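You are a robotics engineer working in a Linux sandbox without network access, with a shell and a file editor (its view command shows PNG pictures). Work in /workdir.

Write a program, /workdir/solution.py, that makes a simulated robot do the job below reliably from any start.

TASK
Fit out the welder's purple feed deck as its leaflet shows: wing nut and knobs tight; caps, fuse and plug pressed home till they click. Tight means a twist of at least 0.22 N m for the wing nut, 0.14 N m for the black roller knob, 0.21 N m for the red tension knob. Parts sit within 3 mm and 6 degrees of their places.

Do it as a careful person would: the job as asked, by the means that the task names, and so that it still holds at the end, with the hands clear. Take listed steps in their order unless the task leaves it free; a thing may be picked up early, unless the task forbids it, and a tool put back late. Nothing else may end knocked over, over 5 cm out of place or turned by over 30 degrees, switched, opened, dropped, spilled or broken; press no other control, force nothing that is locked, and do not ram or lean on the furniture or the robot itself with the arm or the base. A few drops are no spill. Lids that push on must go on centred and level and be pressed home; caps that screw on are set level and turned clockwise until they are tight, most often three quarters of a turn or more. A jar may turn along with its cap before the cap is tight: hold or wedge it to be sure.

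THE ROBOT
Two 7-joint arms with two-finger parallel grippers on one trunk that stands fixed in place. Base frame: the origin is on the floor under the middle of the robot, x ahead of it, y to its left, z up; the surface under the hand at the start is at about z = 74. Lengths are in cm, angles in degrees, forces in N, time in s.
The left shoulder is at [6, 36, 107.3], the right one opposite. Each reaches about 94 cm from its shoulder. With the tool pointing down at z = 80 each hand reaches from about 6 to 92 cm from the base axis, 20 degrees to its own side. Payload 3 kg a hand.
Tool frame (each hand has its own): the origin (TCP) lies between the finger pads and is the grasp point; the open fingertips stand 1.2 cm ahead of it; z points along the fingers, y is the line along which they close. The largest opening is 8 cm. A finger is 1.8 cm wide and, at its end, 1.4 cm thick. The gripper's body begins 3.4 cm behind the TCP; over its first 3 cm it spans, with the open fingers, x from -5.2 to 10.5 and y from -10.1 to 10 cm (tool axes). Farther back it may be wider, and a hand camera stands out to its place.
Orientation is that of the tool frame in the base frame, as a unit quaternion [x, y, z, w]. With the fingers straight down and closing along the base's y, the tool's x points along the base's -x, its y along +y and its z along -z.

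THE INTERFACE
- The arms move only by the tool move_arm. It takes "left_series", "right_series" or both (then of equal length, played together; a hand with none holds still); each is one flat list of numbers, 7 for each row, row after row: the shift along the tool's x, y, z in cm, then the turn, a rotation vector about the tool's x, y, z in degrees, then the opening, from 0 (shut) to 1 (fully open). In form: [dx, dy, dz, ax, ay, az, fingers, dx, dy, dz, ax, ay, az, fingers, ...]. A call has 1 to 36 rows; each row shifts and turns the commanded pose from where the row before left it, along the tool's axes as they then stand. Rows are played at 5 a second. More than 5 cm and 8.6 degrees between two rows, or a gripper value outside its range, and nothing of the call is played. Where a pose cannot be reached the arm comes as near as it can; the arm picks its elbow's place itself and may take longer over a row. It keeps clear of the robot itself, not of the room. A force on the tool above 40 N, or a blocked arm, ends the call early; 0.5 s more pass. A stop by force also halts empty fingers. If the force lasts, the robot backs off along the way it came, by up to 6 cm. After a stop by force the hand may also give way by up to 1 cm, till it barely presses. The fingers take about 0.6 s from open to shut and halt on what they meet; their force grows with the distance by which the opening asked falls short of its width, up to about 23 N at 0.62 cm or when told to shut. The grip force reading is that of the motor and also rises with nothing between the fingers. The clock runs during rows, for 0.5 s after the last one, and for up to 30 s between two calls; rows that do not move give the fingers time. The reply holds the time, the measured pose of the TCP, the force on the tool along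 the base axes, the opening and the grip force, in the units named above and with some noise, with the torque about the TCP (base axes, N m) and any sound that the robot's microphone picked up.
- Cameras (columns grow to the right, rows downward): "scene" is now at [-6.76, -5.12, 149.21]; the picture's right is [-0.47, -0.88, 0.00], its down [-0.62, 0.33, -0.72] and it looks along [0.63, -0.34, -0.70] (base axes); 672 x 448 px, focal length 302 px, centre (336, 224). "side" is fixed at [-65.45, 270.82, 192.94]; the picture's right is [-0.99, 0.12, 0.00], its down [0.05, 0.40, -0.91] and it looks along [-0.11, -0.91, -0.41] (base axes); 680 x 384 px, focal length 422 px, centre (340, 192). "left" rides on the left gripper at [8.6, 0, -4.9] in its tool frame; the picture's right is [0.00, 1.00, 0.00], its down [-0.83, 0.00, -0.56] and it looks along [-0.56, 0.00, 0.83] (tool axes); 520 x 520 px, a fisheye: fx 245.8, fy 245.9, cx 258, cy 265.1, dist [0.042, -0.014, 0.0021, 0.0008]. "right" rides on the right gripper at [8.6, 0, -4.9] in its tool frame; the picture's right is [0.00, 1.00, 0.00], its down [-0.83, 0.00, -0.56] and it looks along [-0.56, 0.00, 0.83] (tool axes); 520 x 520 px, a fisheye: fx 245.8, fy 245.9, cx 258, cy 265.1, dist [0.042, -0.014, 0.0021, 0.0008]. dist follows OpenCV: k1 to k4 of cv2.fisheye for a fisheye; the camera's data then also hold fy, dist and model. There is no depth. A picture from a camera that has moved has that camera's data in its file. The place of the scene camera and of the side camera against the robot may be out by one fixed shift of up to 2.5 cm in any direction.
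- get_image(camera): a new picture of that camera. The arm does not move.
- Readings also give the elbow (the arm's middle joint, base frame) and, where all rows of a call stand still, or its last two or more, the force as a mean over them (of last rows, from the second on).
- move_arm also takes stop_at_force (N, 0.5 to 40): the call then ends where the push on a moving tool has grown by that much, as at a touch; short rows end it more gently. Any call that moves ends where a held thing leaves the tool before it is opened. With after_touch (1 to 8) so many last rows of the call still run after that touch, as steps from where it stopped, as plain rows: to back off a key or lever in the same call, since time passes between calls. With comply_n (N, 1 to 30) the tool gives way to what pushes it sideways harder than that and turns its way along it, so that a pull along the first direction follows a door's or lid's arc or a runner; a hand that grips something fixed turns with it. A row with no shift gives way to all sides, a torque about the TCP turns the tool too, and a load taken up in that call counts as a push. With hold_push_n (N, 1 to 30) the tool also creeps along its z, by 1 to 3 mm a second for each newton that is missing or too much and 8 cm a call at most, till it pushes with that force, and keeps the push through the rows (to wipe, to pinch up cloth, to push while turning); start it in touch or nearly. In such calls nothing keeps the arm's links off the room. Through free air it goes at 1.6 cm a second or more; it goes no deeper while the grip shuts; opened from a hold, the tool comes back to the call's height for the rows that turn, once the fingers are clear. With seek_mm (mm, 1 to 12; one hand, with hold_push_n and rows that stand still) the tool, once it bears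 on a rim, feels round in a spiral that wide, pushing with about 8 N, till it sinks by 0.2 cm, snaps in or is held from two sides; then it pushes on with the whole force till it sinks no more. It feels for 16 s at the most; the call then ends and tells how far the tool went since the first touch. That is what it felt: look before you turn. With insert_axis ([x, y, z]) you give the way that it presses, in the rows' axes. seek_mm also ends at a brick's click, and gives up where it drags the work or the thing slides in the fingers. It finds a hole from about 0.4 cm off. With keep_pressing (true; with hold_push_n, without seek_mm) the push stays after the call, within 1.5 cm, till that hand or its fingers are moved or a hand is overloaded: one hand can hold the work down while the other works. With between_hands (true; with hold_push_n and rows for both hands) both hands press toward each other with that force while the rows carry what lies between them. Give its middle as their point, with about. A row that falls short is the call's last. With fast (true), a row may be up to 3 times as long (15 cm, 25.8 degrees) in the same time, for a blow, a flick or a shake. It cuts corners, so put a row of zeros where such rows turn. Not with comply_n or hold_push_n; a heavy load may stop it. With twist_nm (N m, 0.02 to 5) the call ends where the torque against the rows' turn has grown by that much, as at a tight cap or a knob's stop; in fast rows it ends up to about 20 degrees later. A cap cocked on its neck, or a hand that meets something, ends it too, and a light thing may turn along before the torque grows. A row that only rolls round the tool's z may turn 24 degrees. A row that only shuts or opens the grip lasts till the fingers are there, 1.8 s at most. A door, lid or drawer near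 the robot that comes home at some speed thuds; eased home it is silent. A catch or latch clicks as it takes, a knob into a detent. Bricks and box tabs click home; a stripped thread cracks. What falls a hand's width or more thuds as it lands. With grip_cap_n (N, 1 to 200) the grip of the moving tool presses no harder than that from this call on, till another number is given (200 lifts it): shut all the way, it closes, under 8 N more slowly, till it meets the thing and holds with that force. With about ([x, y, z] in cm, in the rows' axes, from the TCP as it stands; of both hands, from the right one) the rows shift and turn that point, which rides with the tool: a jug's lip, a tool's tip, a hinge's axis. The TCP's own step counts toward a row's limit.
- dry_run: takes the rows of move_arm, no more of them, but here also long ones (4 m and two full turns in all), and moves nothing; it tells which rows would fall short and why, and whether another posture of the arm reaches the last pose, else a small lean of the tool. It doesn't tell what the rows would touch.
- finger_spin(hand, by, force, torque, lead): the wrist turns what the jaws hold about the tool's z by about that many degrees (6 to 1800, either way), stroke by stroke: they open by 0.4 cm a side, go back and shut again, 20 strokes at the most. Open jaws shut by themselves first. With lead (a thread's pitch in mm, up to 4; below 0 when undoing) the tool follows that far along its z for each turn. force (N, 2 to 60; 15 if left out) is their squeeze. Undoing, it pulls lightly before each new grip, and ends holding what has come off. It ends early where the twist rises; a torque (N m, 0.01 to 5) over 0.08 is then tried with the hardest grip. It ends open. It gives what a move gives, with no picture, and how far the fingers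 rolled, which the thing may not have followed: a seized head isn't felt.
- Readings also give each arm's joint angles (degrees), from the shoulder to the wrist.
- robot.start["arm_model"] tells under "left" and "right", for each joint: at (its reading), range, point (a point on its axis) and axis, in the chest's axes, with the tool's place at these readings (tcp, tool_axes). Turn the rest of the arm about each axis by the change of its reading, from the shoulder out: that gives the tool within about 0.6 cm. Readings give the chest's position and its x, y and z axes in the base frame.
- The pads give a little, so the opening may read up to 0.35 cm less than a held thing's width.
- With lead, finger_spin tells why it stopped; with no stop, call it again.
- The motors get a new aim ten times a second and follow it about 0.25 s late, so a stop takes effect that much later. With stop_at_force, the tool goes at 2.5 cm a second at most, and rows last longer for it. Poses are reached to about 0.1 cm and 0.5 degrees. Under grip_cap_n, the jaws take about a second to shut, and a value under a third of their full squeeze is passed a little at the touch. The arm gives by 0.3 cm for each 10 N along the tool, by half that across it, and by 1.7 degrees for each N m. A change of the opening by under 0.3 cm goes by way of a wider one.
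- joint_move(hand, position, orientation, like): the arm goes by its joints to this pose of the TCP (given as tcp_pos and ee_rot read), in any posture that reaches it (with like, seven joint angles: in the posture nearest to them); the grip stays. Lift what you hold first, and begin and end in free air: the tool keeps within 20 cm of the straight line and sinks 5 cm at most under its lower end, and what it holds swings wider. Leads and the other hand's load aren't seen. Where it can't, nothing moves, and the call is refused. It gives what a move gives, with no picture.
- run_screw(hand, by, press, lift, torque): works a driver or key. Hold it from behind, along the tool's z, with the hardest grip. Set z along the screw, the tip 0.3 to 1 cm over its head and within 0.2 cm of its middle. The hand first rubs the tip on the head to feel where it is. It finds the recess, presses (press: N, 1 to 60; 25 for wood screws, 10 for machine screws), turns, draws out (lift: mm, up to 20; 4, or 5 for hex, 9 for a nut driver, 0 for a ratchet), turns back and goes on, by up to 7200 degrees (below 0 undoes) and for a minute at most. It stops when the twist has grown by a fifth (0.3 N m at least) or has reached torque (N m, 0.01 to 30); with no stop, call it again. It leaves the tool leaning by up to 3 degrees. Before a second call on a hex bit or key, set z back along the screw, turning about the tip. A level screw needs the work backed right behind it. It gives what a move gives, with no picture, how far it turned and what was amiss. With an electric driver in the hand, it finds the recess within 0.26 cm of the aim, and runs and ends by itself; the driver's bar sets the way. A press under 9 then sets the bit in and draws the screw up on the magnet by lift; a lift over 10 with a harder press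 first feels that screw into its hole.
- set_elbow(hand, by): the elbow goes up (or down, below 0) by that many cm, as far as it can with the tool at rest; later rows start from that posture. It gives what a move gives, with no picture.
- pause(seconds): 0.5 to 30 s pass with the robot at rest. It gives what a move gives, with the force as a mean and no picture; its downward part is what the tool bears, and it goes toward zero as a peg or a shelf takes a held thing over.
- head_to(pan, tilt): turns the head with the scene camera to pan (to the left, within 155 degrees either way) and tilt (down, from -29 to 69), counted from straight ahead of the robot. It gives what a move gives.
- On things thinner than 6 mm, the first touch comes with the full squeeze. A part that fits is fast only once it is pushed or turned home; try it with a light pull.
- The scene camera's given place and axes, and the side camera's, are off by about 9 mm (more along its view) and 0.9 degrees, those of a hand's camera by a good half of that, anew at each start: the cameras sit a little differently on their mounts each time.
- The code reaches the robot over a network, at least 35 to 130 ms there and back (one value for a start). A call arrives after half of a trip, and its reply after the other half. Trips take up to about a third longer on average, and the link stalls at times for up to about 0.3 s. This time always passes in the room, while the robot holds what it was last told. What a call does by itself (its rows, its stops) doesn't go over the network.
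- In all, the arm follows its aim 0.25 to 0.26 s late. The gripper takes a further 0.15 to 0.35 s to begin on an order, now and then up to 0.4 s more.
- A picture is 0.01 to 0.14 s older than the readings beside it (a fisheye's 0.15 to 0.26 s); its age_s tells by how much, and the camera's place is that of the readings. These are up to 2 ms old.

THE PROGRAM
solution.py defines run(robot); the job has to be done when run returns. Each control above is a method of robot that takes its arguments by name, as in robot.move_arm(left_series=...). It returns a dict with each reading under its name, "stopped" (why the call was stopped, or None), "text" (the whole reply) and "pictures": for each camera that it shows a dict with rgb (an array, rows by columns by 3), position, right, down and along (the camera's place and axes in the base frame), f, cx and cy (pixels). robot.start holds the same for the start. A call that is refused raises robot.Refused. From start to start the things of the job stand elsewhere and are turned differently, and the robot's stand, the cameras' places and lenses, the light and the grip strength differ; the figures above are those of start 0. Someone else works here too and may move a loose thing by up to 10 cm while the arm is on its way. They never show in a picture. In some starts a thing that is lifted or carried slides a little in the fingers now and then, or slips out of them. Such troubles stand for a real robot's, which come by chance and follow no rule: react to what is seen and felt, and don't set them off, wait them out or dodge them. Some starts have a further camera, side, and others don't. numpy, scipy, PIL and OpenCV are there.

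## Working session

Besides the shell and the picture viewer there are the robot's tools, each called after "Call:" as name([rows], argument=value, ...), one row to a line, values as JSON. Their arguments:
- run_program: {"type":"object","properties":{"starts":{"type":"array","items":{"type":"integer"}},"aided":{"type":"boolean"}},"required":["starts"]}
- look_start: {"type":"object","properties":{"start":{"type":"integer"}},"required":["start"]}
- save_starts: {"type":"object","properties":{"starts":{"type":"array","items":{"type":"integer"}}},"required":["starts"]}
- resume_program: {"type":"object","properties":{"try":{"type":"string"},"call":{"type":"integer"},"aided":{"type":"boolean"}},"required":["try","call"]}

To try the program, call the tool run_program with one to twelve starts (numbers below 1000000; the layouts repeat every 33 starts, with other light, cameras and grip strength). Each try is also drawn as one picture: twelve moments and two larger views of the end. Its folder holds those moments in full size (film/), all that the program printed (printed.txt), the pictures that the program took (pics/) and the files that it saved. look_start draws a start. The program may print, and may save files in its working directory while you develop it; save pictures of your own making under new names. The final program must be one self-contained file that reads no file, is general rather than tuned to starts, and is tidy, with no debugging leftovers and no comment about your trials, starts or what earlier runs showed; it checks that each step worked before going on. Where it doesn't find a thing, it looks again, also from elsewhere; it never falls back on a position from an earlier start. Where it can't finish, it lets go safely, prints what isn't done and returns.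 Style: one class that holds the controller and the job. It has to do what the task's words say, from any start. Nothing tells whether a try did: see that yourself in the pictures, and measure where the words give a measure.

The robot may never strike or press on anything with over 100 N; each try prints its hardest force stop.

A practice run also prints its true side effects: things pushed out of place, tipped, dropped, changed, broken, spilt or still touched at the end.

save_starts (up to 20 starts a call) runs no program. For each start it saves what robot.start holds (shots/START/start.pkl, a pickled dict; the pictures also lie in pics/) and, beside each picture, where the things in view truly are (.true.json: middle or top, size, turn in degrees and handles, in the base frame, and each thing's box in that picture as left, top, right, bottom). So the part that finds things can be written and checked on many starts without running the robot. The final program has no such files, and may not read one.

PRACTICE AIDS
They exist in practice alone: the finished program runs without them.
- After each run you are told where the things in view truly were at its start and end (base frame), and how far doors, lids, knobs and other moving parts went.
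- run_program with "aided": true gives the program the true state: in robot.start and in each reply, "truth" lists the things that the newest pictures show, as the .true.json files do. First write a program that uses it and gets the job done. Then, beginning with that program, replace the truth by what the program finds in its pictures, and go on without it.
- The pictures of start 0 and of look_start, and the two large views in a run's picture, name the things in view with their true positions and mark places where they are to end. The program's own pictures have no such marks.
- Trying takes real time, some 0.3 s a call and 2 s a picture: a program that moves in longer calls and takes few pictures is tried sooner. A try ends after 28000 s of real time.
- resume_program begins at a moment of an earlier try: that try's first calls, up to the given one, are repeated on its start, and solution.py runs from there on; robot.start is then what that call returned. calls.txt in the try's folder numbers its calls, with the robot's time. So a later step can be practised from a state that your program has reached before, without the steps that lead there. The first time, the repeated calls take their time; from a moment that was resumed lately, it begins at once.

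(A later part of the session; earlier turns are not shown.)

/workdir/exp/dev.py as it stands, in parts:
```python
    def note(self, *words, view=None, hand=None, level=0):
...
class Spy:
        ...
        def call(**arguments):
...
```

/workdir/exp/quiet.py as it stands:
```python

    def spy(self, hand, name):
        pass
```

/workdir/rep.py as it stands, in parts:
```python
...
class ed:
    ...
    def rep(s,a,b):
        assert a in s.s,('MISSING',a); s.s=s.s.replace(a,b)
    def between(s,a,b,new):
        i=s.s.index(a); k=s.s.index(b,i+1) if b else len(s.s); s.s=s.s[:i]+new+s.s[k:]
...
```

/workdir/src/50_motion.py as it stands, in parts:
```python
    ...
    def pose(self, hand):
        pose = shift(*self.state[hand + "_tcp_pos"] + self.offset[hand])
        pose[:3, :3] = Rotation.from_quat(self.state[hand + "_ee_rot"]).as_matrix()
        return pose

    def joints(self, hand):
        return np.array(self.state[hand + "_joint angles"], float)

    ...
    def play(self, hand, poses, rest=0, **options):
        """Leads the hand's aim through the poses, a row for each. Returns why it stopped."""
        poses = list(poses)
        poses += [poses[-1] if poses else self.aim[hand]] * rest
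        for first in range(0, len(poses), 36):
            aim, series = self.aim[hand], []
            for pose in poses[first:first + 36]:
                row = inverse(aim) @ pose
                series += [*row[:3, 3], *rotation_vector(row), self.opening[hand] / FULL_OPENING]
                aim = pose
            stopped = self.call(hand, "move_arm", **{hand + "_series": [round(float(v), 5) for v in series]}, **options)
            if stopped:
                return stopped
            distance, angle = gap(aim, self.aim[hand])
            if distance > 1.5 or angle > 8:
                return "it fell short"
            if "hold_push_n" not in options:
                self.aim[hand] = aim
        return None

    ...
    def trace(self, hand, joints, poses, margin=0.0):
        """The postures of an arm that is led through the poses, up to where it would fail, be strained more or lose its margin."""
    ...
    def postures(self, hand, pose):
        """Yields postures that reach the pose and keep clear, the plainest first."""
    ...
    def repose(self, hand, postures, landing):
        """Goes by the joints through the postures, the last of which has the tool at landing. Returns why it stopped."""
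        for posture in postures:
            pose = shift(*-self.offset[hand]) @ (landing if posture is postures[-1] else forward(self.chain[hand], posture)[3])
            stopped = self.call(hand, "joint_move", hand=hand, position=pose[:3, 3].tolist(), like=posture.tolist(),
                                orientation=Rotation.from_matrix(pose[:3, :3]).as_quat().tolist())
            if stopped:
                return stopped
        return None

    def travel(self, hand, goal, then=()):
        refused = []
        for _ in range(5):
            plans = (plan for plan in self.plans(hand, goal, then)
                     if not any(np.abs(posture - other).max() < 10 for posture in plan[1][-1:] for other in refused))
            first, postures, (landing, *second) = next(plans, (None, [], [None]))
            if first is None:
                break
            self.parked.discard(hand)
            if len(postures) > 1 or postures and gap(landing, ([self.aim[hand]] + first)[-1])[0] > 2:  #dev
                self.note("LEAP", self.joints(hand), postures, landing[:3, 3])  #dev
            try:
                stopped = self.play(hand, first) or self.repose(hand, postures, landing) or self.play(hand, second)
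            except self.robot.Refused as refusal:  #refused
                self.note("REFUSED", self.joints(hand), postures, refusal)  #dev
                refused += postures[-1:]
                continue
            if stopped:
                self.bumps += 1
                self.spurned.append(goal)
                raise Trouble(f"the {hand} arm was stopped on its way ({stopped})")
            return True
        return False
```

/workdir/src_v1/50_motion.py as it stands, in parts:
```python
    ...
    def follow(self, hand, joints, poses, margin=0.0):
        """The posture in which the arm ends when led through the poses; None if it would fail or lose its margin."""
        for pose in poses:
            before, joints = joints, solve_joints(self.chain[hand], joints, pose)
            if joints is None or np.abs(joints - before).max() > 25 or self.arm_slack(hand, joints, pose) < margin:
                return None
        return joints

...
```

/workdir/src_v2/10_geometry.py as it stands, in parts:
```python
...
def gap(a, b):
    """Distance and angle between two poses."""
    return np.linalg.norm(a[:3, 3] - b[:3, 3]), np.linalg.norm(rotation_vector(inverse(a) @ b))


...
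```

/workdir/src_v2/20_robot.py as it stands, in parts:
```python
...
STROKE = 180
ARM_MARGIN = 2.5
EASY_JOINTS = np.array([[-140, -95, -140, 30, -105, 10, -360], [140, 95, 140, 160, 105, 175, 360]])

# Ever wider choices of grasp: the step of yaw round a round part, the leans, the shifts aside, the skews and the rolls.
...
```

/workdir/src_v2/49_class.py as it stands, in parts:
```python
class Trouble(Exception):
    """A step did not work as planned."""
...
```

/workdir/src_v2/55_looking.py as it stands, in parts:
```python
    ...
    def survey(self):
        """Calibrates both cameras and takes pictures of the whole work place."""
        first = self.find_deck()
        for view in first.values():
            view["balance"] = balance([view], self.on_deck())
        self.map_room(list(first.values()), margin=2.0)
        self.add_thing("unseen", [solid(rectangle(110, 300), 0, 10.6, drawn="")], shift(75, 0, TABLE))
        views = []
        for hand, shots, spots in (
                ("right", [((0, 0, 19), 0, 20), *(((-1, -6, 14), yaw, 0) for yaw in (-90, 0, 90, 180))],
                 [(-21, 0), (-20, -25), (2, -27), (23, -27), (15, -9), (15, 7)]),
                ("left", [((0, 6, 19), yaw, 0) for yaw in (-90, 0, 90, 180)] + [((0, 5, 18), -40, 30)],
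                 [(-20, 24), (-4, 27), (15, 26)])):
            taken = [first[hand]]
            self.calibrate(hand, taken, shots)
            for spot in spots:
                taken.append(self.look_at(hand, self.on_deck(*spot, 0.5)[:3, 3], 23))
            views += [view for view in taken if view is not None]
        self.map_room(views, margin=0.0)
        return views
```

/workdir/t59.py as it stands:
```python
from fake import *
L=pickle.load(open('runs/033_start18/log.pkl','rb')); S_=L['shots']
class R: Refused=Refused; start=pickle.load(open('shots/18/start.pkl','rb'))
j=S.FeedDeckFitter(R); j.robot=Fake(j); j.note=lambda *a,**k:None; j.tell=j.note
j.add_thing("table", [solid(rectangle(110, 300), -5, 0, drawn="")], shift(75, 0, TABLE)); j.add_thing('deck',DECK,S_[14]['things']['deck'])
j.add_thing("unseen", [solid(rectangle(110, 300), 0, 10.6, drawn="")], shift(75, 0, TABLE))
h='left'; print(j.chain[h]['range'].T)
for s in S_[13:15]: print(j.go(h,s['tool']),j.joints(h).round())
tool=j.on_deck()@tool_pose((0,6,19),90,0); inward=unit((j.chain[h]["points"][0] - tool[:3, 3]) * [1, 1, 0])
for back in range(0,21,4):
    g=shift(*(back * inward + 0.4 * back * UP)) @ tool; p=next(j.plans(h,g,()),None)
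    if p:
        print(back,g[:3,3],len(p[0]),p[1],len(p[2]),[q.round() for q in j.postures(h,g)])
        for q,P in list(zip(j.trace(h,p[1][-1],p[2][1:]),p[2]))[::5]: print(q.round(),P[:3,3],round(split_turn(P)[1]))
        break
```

```bash
cd /workdir; cat src/10_geometry.py | sed -n 1,120p; cat off.py fake.py lib.py rep.py
```

```text
import itertools
import re

import cv2
import numpy as np
from scipy import ndimage
from scipy.spatial import ConvexHull
from scipy.spatial.transform import Rotation

# Lengths are in cm, angles in degrees, forces in N. A pose is a 4 x 4 matrix.

UP = np.array([0.0, 0.0, 1.0])


def unit(v):
    v = np.asarray(v, float)
    return v / np.maximum(np.linalg.norm(v, axis=-1, keepdims=True), 1e-12)


def shift(x=0.0, y=0.0, z=0.0):
    pose = np.eye(4)
    pose[:3, 3] = x, y, z
    return pose


def turn(x=0.0, y=0.0, z=0.0):
    """Pose that turns by a rotation vector."""
    pose = np.eye(4)
    pose[:3, :3] = cv2.Rodrigues(np.radians([float(x), float(y), float(z)]))[0]
    return pose


def nudge(six):
    return shift(*six[:3]) @ turn(*six[3:])


def turn_at(point, x=0.0, y=0.0, z=0.0):
    return shift(*point) @ turn(x, y, z) @ shift(*-np.asarray(point))


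def inverse(pose):
    out = np.eye(4)
    out[:3, :3] = pose[:3, :3].T
    out[:3, 3] = -pose[:3, :3].T @ pose[:3, 3]
    return out


def carry(pose, points):
    return np.asarray(points, float) @ pose[:3, :3].T + pose[:3, 3]


def rotation_vector(pose):
    return Rotation.from_matrix(pose[:3, :3]).as_rotvec(degrees=True)


def blend(a, b, share):
    """Pose on the straight way from a to b."""
    pose = a @ turn(*(share * rotation_vector(inverse(a) @ b)))
    pose[:3, 3] += share * (b[:3, 3] - a[:3, 3])
    return pose


def gap(a, b):
    """Distance and angle between two poses."""
    return np.linalg.norm(a[:3, 3] - b[:3, 3]), np.linalg.norm(rotation_vector(inverse(a) @ b))


def yaw_of(pose):
    return np.degrees(np.arctan2(pose[1, 0], pose[0, 0]))


def tilt_of(pose):
    return np.degrees(np.arccos(np.clip(pose[2, 2], -1, 1)))


def wrap(angle, period=360.0):
    return (angle + period / 2) % period - period / 2


# ---- Fisheye camera. A view holds a picture, its lens and the camera's pose. ----

def lens_factor(lens, theta):
    k, square = lens["dist"], theta * theta
    return 1 + square * (k[0] + square * (k[1] + square * (k[2] + square * k[3])))


def project(lens, camera, points):
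    q = carry(inverse(camera), points)
    radius = np.maximum(np.hypot(q[..., 0], q[..., 1]), 1e-9)
    theta = np.arctan2(radius, q[..., 2])
    scale = theta * lens_factor(lens, np.minimum(theta, 1.6)) / radius
    return q[..., :2] * scale[..., None] * lens["focal"] + lens["centre"]


def rays(lens, camera, pixels):
    flat = (np.asarray(pixels, float) - lens["centre"]) / lens["focal"]
    radius = np.maximum(np.linalg.norm(flat, axis=-1), 1e-9)
    theta = radius
    for _ in range(6):
        theta = radius / lens_factor(lens, theta)
    local = np.concatenate([flat * (np.sin(theta) / radius)[..., None], np.cos(theta)[..., None]], -1)
    return local @ camera[:3, :3].T


def sample(image, pixels):
    """Interpolated values of an image at an array of pixel places."""
    flat = np.asarray(pixels, np.float32).reshape(-1, 2)
    padded = np.zeros((len(flat) // 256 + 1, 256, 2), np.float32)
    padded.reshape(-1, 2)[:len(flat)] = flat
    values = cv2.remap(image, padded, None, cv2.INTER_LINEAR)
    return values.reshape(-1, *image.shape[2:])[:len(flat)].reshape(*np.shape(pixels)[:-1], *image.shape[2:])


# ---- Shapes. A thing is a list of solids: convex outlines drawn up along their own z. ----

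def circle(radius, x=0.0, y=0.0):
    angles = np.arange(24) * np.pi / 12
    return np.c_[x + radius * np.cos(angles), y + radius * np.sin(angles)]


import sys,pickle,time,numpy as np
sys.path.insert(0,'/workdir')
import solution as S
from solution import *
np.set_printoptions(precision=2,suppress=True,linewidth=200)
def load(path):
    j=S.FeedDeckFitter.__new__(S.FeedDeckFitter)
    n,keep,j.state,truth=pickle.load(open(path,'rb')); j.__dict__.update(keep); j.note=lambda *a,**k:None; j.truth=truth
    for t in j.things.values():
        for p in t["solids"]: p["middle"] = p["corners"].mean(0); p["size"] = np.linalg.norm(p["corners"] - p["middle"], axis=1).max() + .2
    return j
import glob
def prep(run,upto):
    j=load(glob.glob(f'/workdir/runs/{run}/ck_surveyed.pkl')[0])
    for h in HANDS:
        q=next(j.postures(h,tool_pose(PARKING[h][0]))); j.resting[h]=np.vstack([arm_points(j.chain[h],q),placed(tool_pose(PARKING[h][0]),HAND_BALLS)])
    j.add_thing('jig',[solid(rectangle(14,60,-3.5,67.5),0,6,drawn=''),solid(rectangle(20,60,12,66.3),0,2.2,drawn='')],j.on_deck())
    w=j.things['wall']; j.add_thing('wall',w['solids'],w['pose']@shift(.1))
    for n,spec in PARTS.items():
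        if n==upto: break
        j.add_thing(n,spec['solids'],j.on_deck()@spec['seat'])
    return j
def why(j,name,k=4):
    R=[]
    for g in j.grasp_options(name,GRASP_RANGES[1])+j.grasp_options(name,GRASP_RANGES[2]):
        tool=g['tool']; op=g['span']+.6
        way=[shift(z=h)@tool for h in (0,1,2.5,HOVER)]
        s=min(j.hand_slack(shift(z=.15)@p,op,(name,)) for p in way)
        R.append((s,g,way,op))
    R.sort(key=lambda r:-r[0]); c=0; nr=0
    print(name,(j.things[name]['pose'][:2,3]-j.on_deck()[:2,3]),round(yaw_of(j.things[name]['pose'])),'deck',j.on_deck()[:2,3],len(R),'free',sum(r[0]>=.15 for r in R))
    for s,g,way,op in R:
        reach=[h for h in HANDS if j.in_reach(h,g['tool']) and j.in_reach(h,way[3])]
        if not reach:
            nr+=1
            if nr>2: continue
        per={t:min(j.hand_slack(shift(z=.15)@p,op,[o for o in j.things if o!=t]) for p in way) for t in j.things}
        print('  %.2f'%s,'lean',g['lean'],'yaw',round(split_turn(g['tool'])[1]),'turns',g['turns'],reach,{t:round(v,2) for t,v in per.items() if v<.3}); c+=bool(reach)
        if c>=k: break
"""kinematic stand-in for the robot, for trying the planner offline"""
from off import *
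class Refused(Exception): pass
class Fake:
    Refused=Refused; count=0
    def __init__(s,j): s.j=j; s.st=dict(j.state); s.rows=0; s.jm=0; s.short=0
    def put(s,h,q,pose):
        s.st=dict(s.st); s.st[h+'_joint angles']=q; s.st[h+'_tcp_pos']=pose[:3,3]-s.j.offset[h]; s.st[h+'_ee_rot']=Rotation.from_matrix(pose[:3,:3]).as_quat(); s.st['stopped']=None; s.st['text']=''
        return s.st
    def move_arm(s,**a):
        h='left' if 'left_series' in a else 'right'; R=np.reshape(a[h+'_series'],(-1,7)); p=s.j.aim[h]; q=s.j.joints(h)
        for r in R:
            p=p@nudge(r[:6]); n=solve_joints(s.j.chain[h],q,p); s.rows+=1
            if n is None: s.short+=1
            else: q=n
        s.put(h,q,p); s.st[h+'_width']=R[-1,6]*8; return s.st
    def joint_move(s,hand,position,orientation,like):
        p=shift(*position+s.j.offset[hand]); p[:3,:3]=Rotation.from_quat(orientation).as_matrix(); s.jm+=1+100*(gap(p,s.j.aim[hand])[0]>2); return s.put(hand,np.array(like),p)
def faked(path):
    j=load(path); j.robot=Fake(j); j.bumps=0; j.tell=lambda *a:None; j.checkpoint=lambda *a:None
    j.look=lambda h:dict(camera=j.pose(h)@shift(*CAMERA),hand=h)
    return j
"""offline: all module-level code of the solution plus helpers"""
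import json,glob,pickle,time,sys,os
for f in sorted(glob.glob('/workdir/src/[1-4]*.py')):
    if '49_' not in f: exec(compile(open(f).read(),f,'exec'))
np.set_printoptions(precision=3,suppress=True,linewidth=200)
CAM=np.eye(4); CAM[:3,3]=8.6,0,-4.9
def loadv(path,x=np.zeros(6),opening=8.,tool=None):
    global CAM
    c=json.load(open(path.replace('.png','.json'))); c['rgb']=cv2.imread(path)[:,:,::-1].copy()
    v=make_view(c,np.eye(4),opening,x)
    v=make_view(c,v['nominal']@inverse(CAM) if tool is None else tool,opening,x); v['path']=path
    return v
def start_of(s): return pickle.load(open(f'/workdir/shots/{s}/start.pkl','rb'))
def _cam():
    st=start_of(1); p=shift(*st['right_tcp_pos']); p[:3,:3]=Rotation.from_quat(st['right_ee_rot']).as_matrix()
    return inverse(p)@make_view(st['pictures']['right'],p,8,np.zeros(6))['nominal']
CAM=_cam()
def truth_of(s): return {t['name']:t for t in json.load(open(f'/workdir/shots/{s%33}/pics/000_scene.true.json'))['things']}
def overlay(v,items,centre,half,S,col=(0,255,255),rot=True,covers=(),r=12):
    c=project(v['lens'],v['camera'],np.array(centre,float)); n=int(2*half*S)
    M=np.array([[S,0,n/2-S*c[0]],[0,S,n/2-S*c[1]]]); 
    if rot: M=np.array([[-S,0,n/2+S*c[0]],[0,-S,n/2+S*c[1]]])
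    im=cv2.warpAffine(v['rgb'],M,(n,n),flags=cv2.INTER_CUBIC)
    for sol,pose in items:
        e=visible_edges(sol,pose,v['camera'][:3,3]); P=carry(pose,e[:,:3])
        if len(P)==0: continue
        P=P[in_sight(v,P,covers)]
        uv=project(v['lens'],v['camera'],P)@M[:,:2].T+M[:,2]
        for p in uv: cv2.circle(im,(int(p[0]*16),int(p[1]*16)),r,col,-1,cv2.LINE_AA,4)
    return im
def save(p,im): 
    im=np.clip(im,0,255).astype(np.uint8); cv2.imwrite(p,im[:,:,::-1] if im.ndim==3 else im)
def tile(ims,cols):
    ims=list(ims)
    while len(ims)%cols: ims.append(ims[0]*0)
    return np.vstack([np.hstack(ims[i:i+cols]) for i in range(0,len(ims),cols)])
def label(im,t):
    im=np.ascontiguousarray(im); cv2.putText(im,str(t),(4,14),0,.45,(255,255,0),1,cv2.LINE_AA); return im
def run_log(run):
    """views of a dev run, with the final calibration"""
    d=(glob.glob(f'/workdir/data/{run}')+glob.glob(f'/workdir/runs/{run}'))[0]; L=pickle.load(open(d+'/log.pkl','rb')); V=[]
    files={h:sorted(glob.glob(f'{d}/pics/*_{h}.png')) for h in HANDS}; pos={f:np.array(json.load(open(f[:-3]+'json'))['position']) for h in HANDS for f in files[h]}
    for s in L['shots']:
        f=next((f for f in files[s['hand']] if np.linalg.norm(pos[f]-s['nominal'][:3,3])<.02),None)
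        if f is None: continue
        files[s['hand']]=files[s['hand']][files[s['hand']].index(f)+1:]
        v=loadv(f,L['mount'][s['hand']],s['opening'],s['tool']); v['camera']=shift(*L.get('offset',{}).get(s['hand'],np.zeros(3)))@v['camera']; v.update(things=s.get('things'),truth=s.get('truth'),hand=s['hand'],balance=L['balance'][s['hand']],time=s['time'],held=s['held'],opening=s['opening']); V.append(v)
    return V,L
exec(open('/workdir/exp/dev.py').read().split("\n\n\n",1)[1].split("class Spy")[0])
def survey_of(run):
    V,L=run_log(run); S=list(itertools.takewhile(lambda v:v['held'] is None and 'spool' not in v['things'],V))
    truth={NAMES[k]:t for k,t in truth_of(int(run.split('start')[1])).items() if k in NAMES}
    return S,S[-1]['things']['deck'],[(LEAFLET,p) for n,p in L['things'].items() if 'leaflet' in n],truth,V
"""edit helper: with ed('src/x.py') as f: f.rep(a,b); f.between(a,b,new)"""
class ed:
    def __init__(s,p): s.p='/workdir/'+p
    def __enter__(s): s.s=open(s.p).read(); return s
    def rep(s,a,b):
        assert a in s.s,('MISSING',a); s.s=s.s.replace(a,b)
    def between(s,a,b,new):
        i=s.s.index(a); k=s.s.index(b,i+1) if b else len(s.s); s.s=s.s[:i]+new+s.s[k:]
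    def __exit__(s,t,*a):
        if t is None: open(s.p,'w').write(s.s)
```

```bash
cd /workdir; python3 t59.py; cat runs/033_start18/calls.txt | sed -n 48,53p | cut -c1-200; ls runs/033_start18
```

```text
[[-164.  -99. -164.    6. -164.  -33. -209.]
 [ 164.   99.  164.  174.  164.  179.  119.]]
True [ 32.  54.  29.  59. -24.  72. -32.]
True [ 34.  53.  26.  61. -21.  71.  57.]
8 [ 54.37 -18.96  96.2 ] 7 [array([-87.56,  -1.39, 136.08, 131.07,   1.35,  47.93,  47.27])] 48 [array([  14.,   53.,   54.,   75.,  -43.,   73., -201.])]
[-88.  -1. 136. 131.   1.  48.  47.] [40.14 -2.72 98.45] 0
[-85.   8. 134. 138.  -7.  48.  31.] [37.73  0.01 99.  ] -23
[-82.   8. 131. 138.  -8.  48.  -5.] [37.73  0.01 99.  ] -60
[-78.   9. 127. 138.  -9.  48. -42.] [37.72  0.   99.  ] -98
[-73.  10. 122. 138. -11.  48. -78.] [37.72 -0.   99.  ] -135
[ -68.   12.  117.  137.  -14.   49. -114.] [37.71 -0.01 99.  ] -173
[ -62.   15.  111.  137.  -18.   50. -148.] [37.71 -0.01 99.  ] 150
[ -55.   20.  105.  137.  -25.   51. -180.] [37.7  -0.02 99.  ] 113
[ -37.   20.   88.  130.  -26.   52. -203.] [40.08 -2.73 98.6 ] 90
[   9.   45.   53.   87.  -37.   67. -201.] [ 51.99 -16.25  96.6 ] 90
48 75.3 s move_arm
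49 78.8 s joint_move
50 87.4 s move_arm
51 90.2 s move_arm
52 91.0 s move_arm
53 91.2 s get_image
calls.txt
film
film.png
log.pkl
log.txt
pics
printed.txt
replies.txt
solution.py
```

```bash
cd /workdir; cp -r src src_v3; cat > e.py <<'EOF'
from rep import *
with ed('src/50_motion.py') as f:
    f.rep('return "it fell short"','return ASTRAY')
    f.between('    def travel(self, hand, goal, then=()):',None,'''    def follow(self, hand, poses):
        """Plays a long way piece by piece. Returns why it stopped, be it that the arm's posture is not the one foreseen."""
        for first in range(0, len(poses), 18):
            piece, rest = poses[first:first + 18], poses[first + 18:]
            foreseen = self.trace(hand, self.joints(hand), piece, margin=-9.0)[-1]
            stopped = self.play(hand, piece)
            if np.abs(self.joints(hand) - foreseen).max() > 8:  #dev
                self.note("DRIFT", len(piece), len(rest), self.joints(hand), foreseen)  #dev
            if stopped or len(rest) > 2 and np.abs(self.joints(hand) - foreseen).max() > 15:
                return stopped or ASTRAY
        return None

    def travel(self, hand, goal, then=()):
        unsound = []
        for _ in range(6):
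            plans = (plan for plan in self.plans(hand, goal, then)
                     if not any(np.abs(posture - other).max() < 10 for posture in plan[1][-1:] for other in unsound))
            first, postures, (landing, *second) = next(plans, (None, [], [None]))
            if first is None:
                break
            self.parked.discard(hand)
            if len(postures) > 1 or postures and gap(landing, ([self.aim[hand]] + first)[-1])[0] > 2:  #dev
                self.note("LEAP", self.joints(hand), postures, landing[:3, 3])  #dev
            try:
                stopped = self.follow(hand, first) or self.repose(hand, postures, landing) or self.follow(hand, second)
            except self.robot.Refused as refusal:  #refused
                self.note("REFUSED", self.joints(hand), postures, refusal)  #dev
                stopped = ASTRAY
            if not stopped:
                return True
            if stopped != ASTRAY:
                self.bumps += 1
                self.spurned.append(goal)
                raise Trouble(f"the {hand} arm was stopped on its way ({stopped})")
            self.note("ASTRAY", hand, self.joints(hand))  #dev
            unsound += postures[-1:]
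        return False
''')
with ed('src/20_robot.py') as f:
    f.rep('ARM_MARGIN = 2.5\n','ARM_MARGIN = 2.5\nASTRAY = "it did not go as planned"\n')
    f.rep('[[-140, -95, -140, 30, -105, 10, -360], [140, 95, 140, 160, 105, 175, 360]]','[[-130, -95, -110, 30, -105, 10, -360], [130, 95, 110, 160, 105, 175, 360]]')
with ed('src/55_looking.py') as f:
    f.rep('for yaw in (-90, 0, 90, 180)] + [((0, 5, 18), -40, 30)]','for yaw in (40, -45, -135, 140)] + [((0, 5, 18), -20, 30)]')
EOF
python3 e.py && ./build.sh exp/quiet.py exp/dev.py exp/r6.py; ls runs | grep 032; for r in 032_start6 032_start9; do python3 t55.py $r 1 40 | tail -4 | cut -c1-200 & done; wait
```

```text
032_start10
032_start11
032_start12
032_start2
032_start3
032_start4
032_start6
032_start7
032_start8
032_start9
N 40 fails 0 fewer views 0 37s leaps 3
N 40 fails 0 fewer views 0 40s leaps 3
```

```bash
cd /workdir; cat > e.py <<'EOF'
from rep import *
with ed('src/50_motion.py') as f:
    f.between('            try:\n                stopped = self.follow(hand, first) or','            if not stopped:\n                return True','''            stopped = self.follow(hand, first)
            if not stopped:
                unsound += postures[-1:]
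                stopped = self.repose(hand, postures, landing) or self.follow(hand, second)
''')
    f.rep('''            self.note("ASTRAY", hand, self.joints(hand))  #dev
            unsound += postures[-1:]
''','''            self.note("ASTRAY", hand, self.joints(hand))  #dev
''')
    f.rep('''            stopped = self.call(hand, "joint_move", hand=hand, position=pose[:3, 3].tolist(), like=posture.tolist(),
                                orientation=Rotation.from_matrix(pose[:3, :3]).as_quat().tolist())
''','''            try:
                stopped = self.call(hand, "joint_move", hand=hand, position=pose[:3, 3].tolist(), like=posture.tolist(),
                                    orientation=Rotation.from_matrix(pose[:3, :3]).as_quat().tolist())
            except self.robot.Refused as refusal:  #refused
                self.note("REFUSED", self.joints(hand), postures, refusal)  #dev
                stopped = ASTRAY
''')
EOF
python3 e.py && ./build.sh exp/quiet.py exp/dev.py exp/r6.py; sed -n '/def repose/,$p' src/50_motion.py; python3 t55.py 032_start7 2 15 | tail -2 | cut -c1-200
```

```text
    def repose(self, hand, postures, landing):
        """Goes by the joints through the postures, the last of which has the tool at landing. Returns why it stopped."""
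        for posture in postures:
            pose = shift(*-self.offset[hand]) @ (landing if posture is postures[-1] else forward(self.chain[hand], posture)[3])
            try:
                stopped = self.call(hand, "joint_move", hand=hand, position=pose[:3, 3].tolist(), like=posture.tolist(),
                                    orientation=Rotation.from_matrix(pose[:3, :3]).as_quat().tolist())
            except self.robot.Refused as refusal:  #refused
                self.note("REFUSED", self.joints(hand), postures, refusal)  #dev
                stopped = ASTRAY
            if stopped:
                return stopped
        return None

    def follow(self, hand, poses):
        """Plays a long way piece by piece. Returns why it stopped, be it that the arm's posture is not the one foreseen."""
        for first in range(0, len(poses), 18):
            piece, rest = poses[first:first + 18], poses[first + 18:]
            foreseen = self.trace(hand, self.joints(hand), piece, margin=-9.0)[-1]
            stopped = self.play(hand, piece)
            if np.abs(self.joints(hand) - foreseen).max() > 8:  #dev
                self.note("DRIFT", len(piece), len(rest), self.joints(hand), foreseen)  #dev
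            if stopped or len(rest) > 2 and np.abs(self.joints(hand) - foreseen).max() > 15:
                return stopped or ASTRAY
        return None

    def travel(self, hand, goal, then=()):
        unsound = []
        for _ in range(6):
            plans = (plan for plan in self.plans(hand, goal, then)
                     if not any(np.abs(posture - other).max() < 10 for posture in plan[1][-1:] for other in unsound))
            first, postures, (landing, *second) = next(plans, (None, [], [None]))
            if first is None:
                break
            self.parked.discard(hand)
            if len(postures) > 1 or postures and gap(landing, ([self.aim[hand]] + first)[-1])[0] > 2:  #dev
                self.note("LEAP", self.joints(hand), postures, landing[:3, 3])  #dev
            stopped = self.follow(hand, first)
            if not stopped:
                unsound += postures[-1:]
                stopped = self.repose(hand, postures, landing) or self.follow(hand, second)
            if not stopped:
                return True
            if stopped != ASTRAY:
                self.bumps += 1
                self.spurned.append(goal)
                raise Trouble(f"the {hand} arm was stopped on its way ({stopped})")
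            self.note("ASTRAY", hand, self.joints(hand))  #dev
        return False
N 14 fails 0 fewer views 0 6s leaps 0
```

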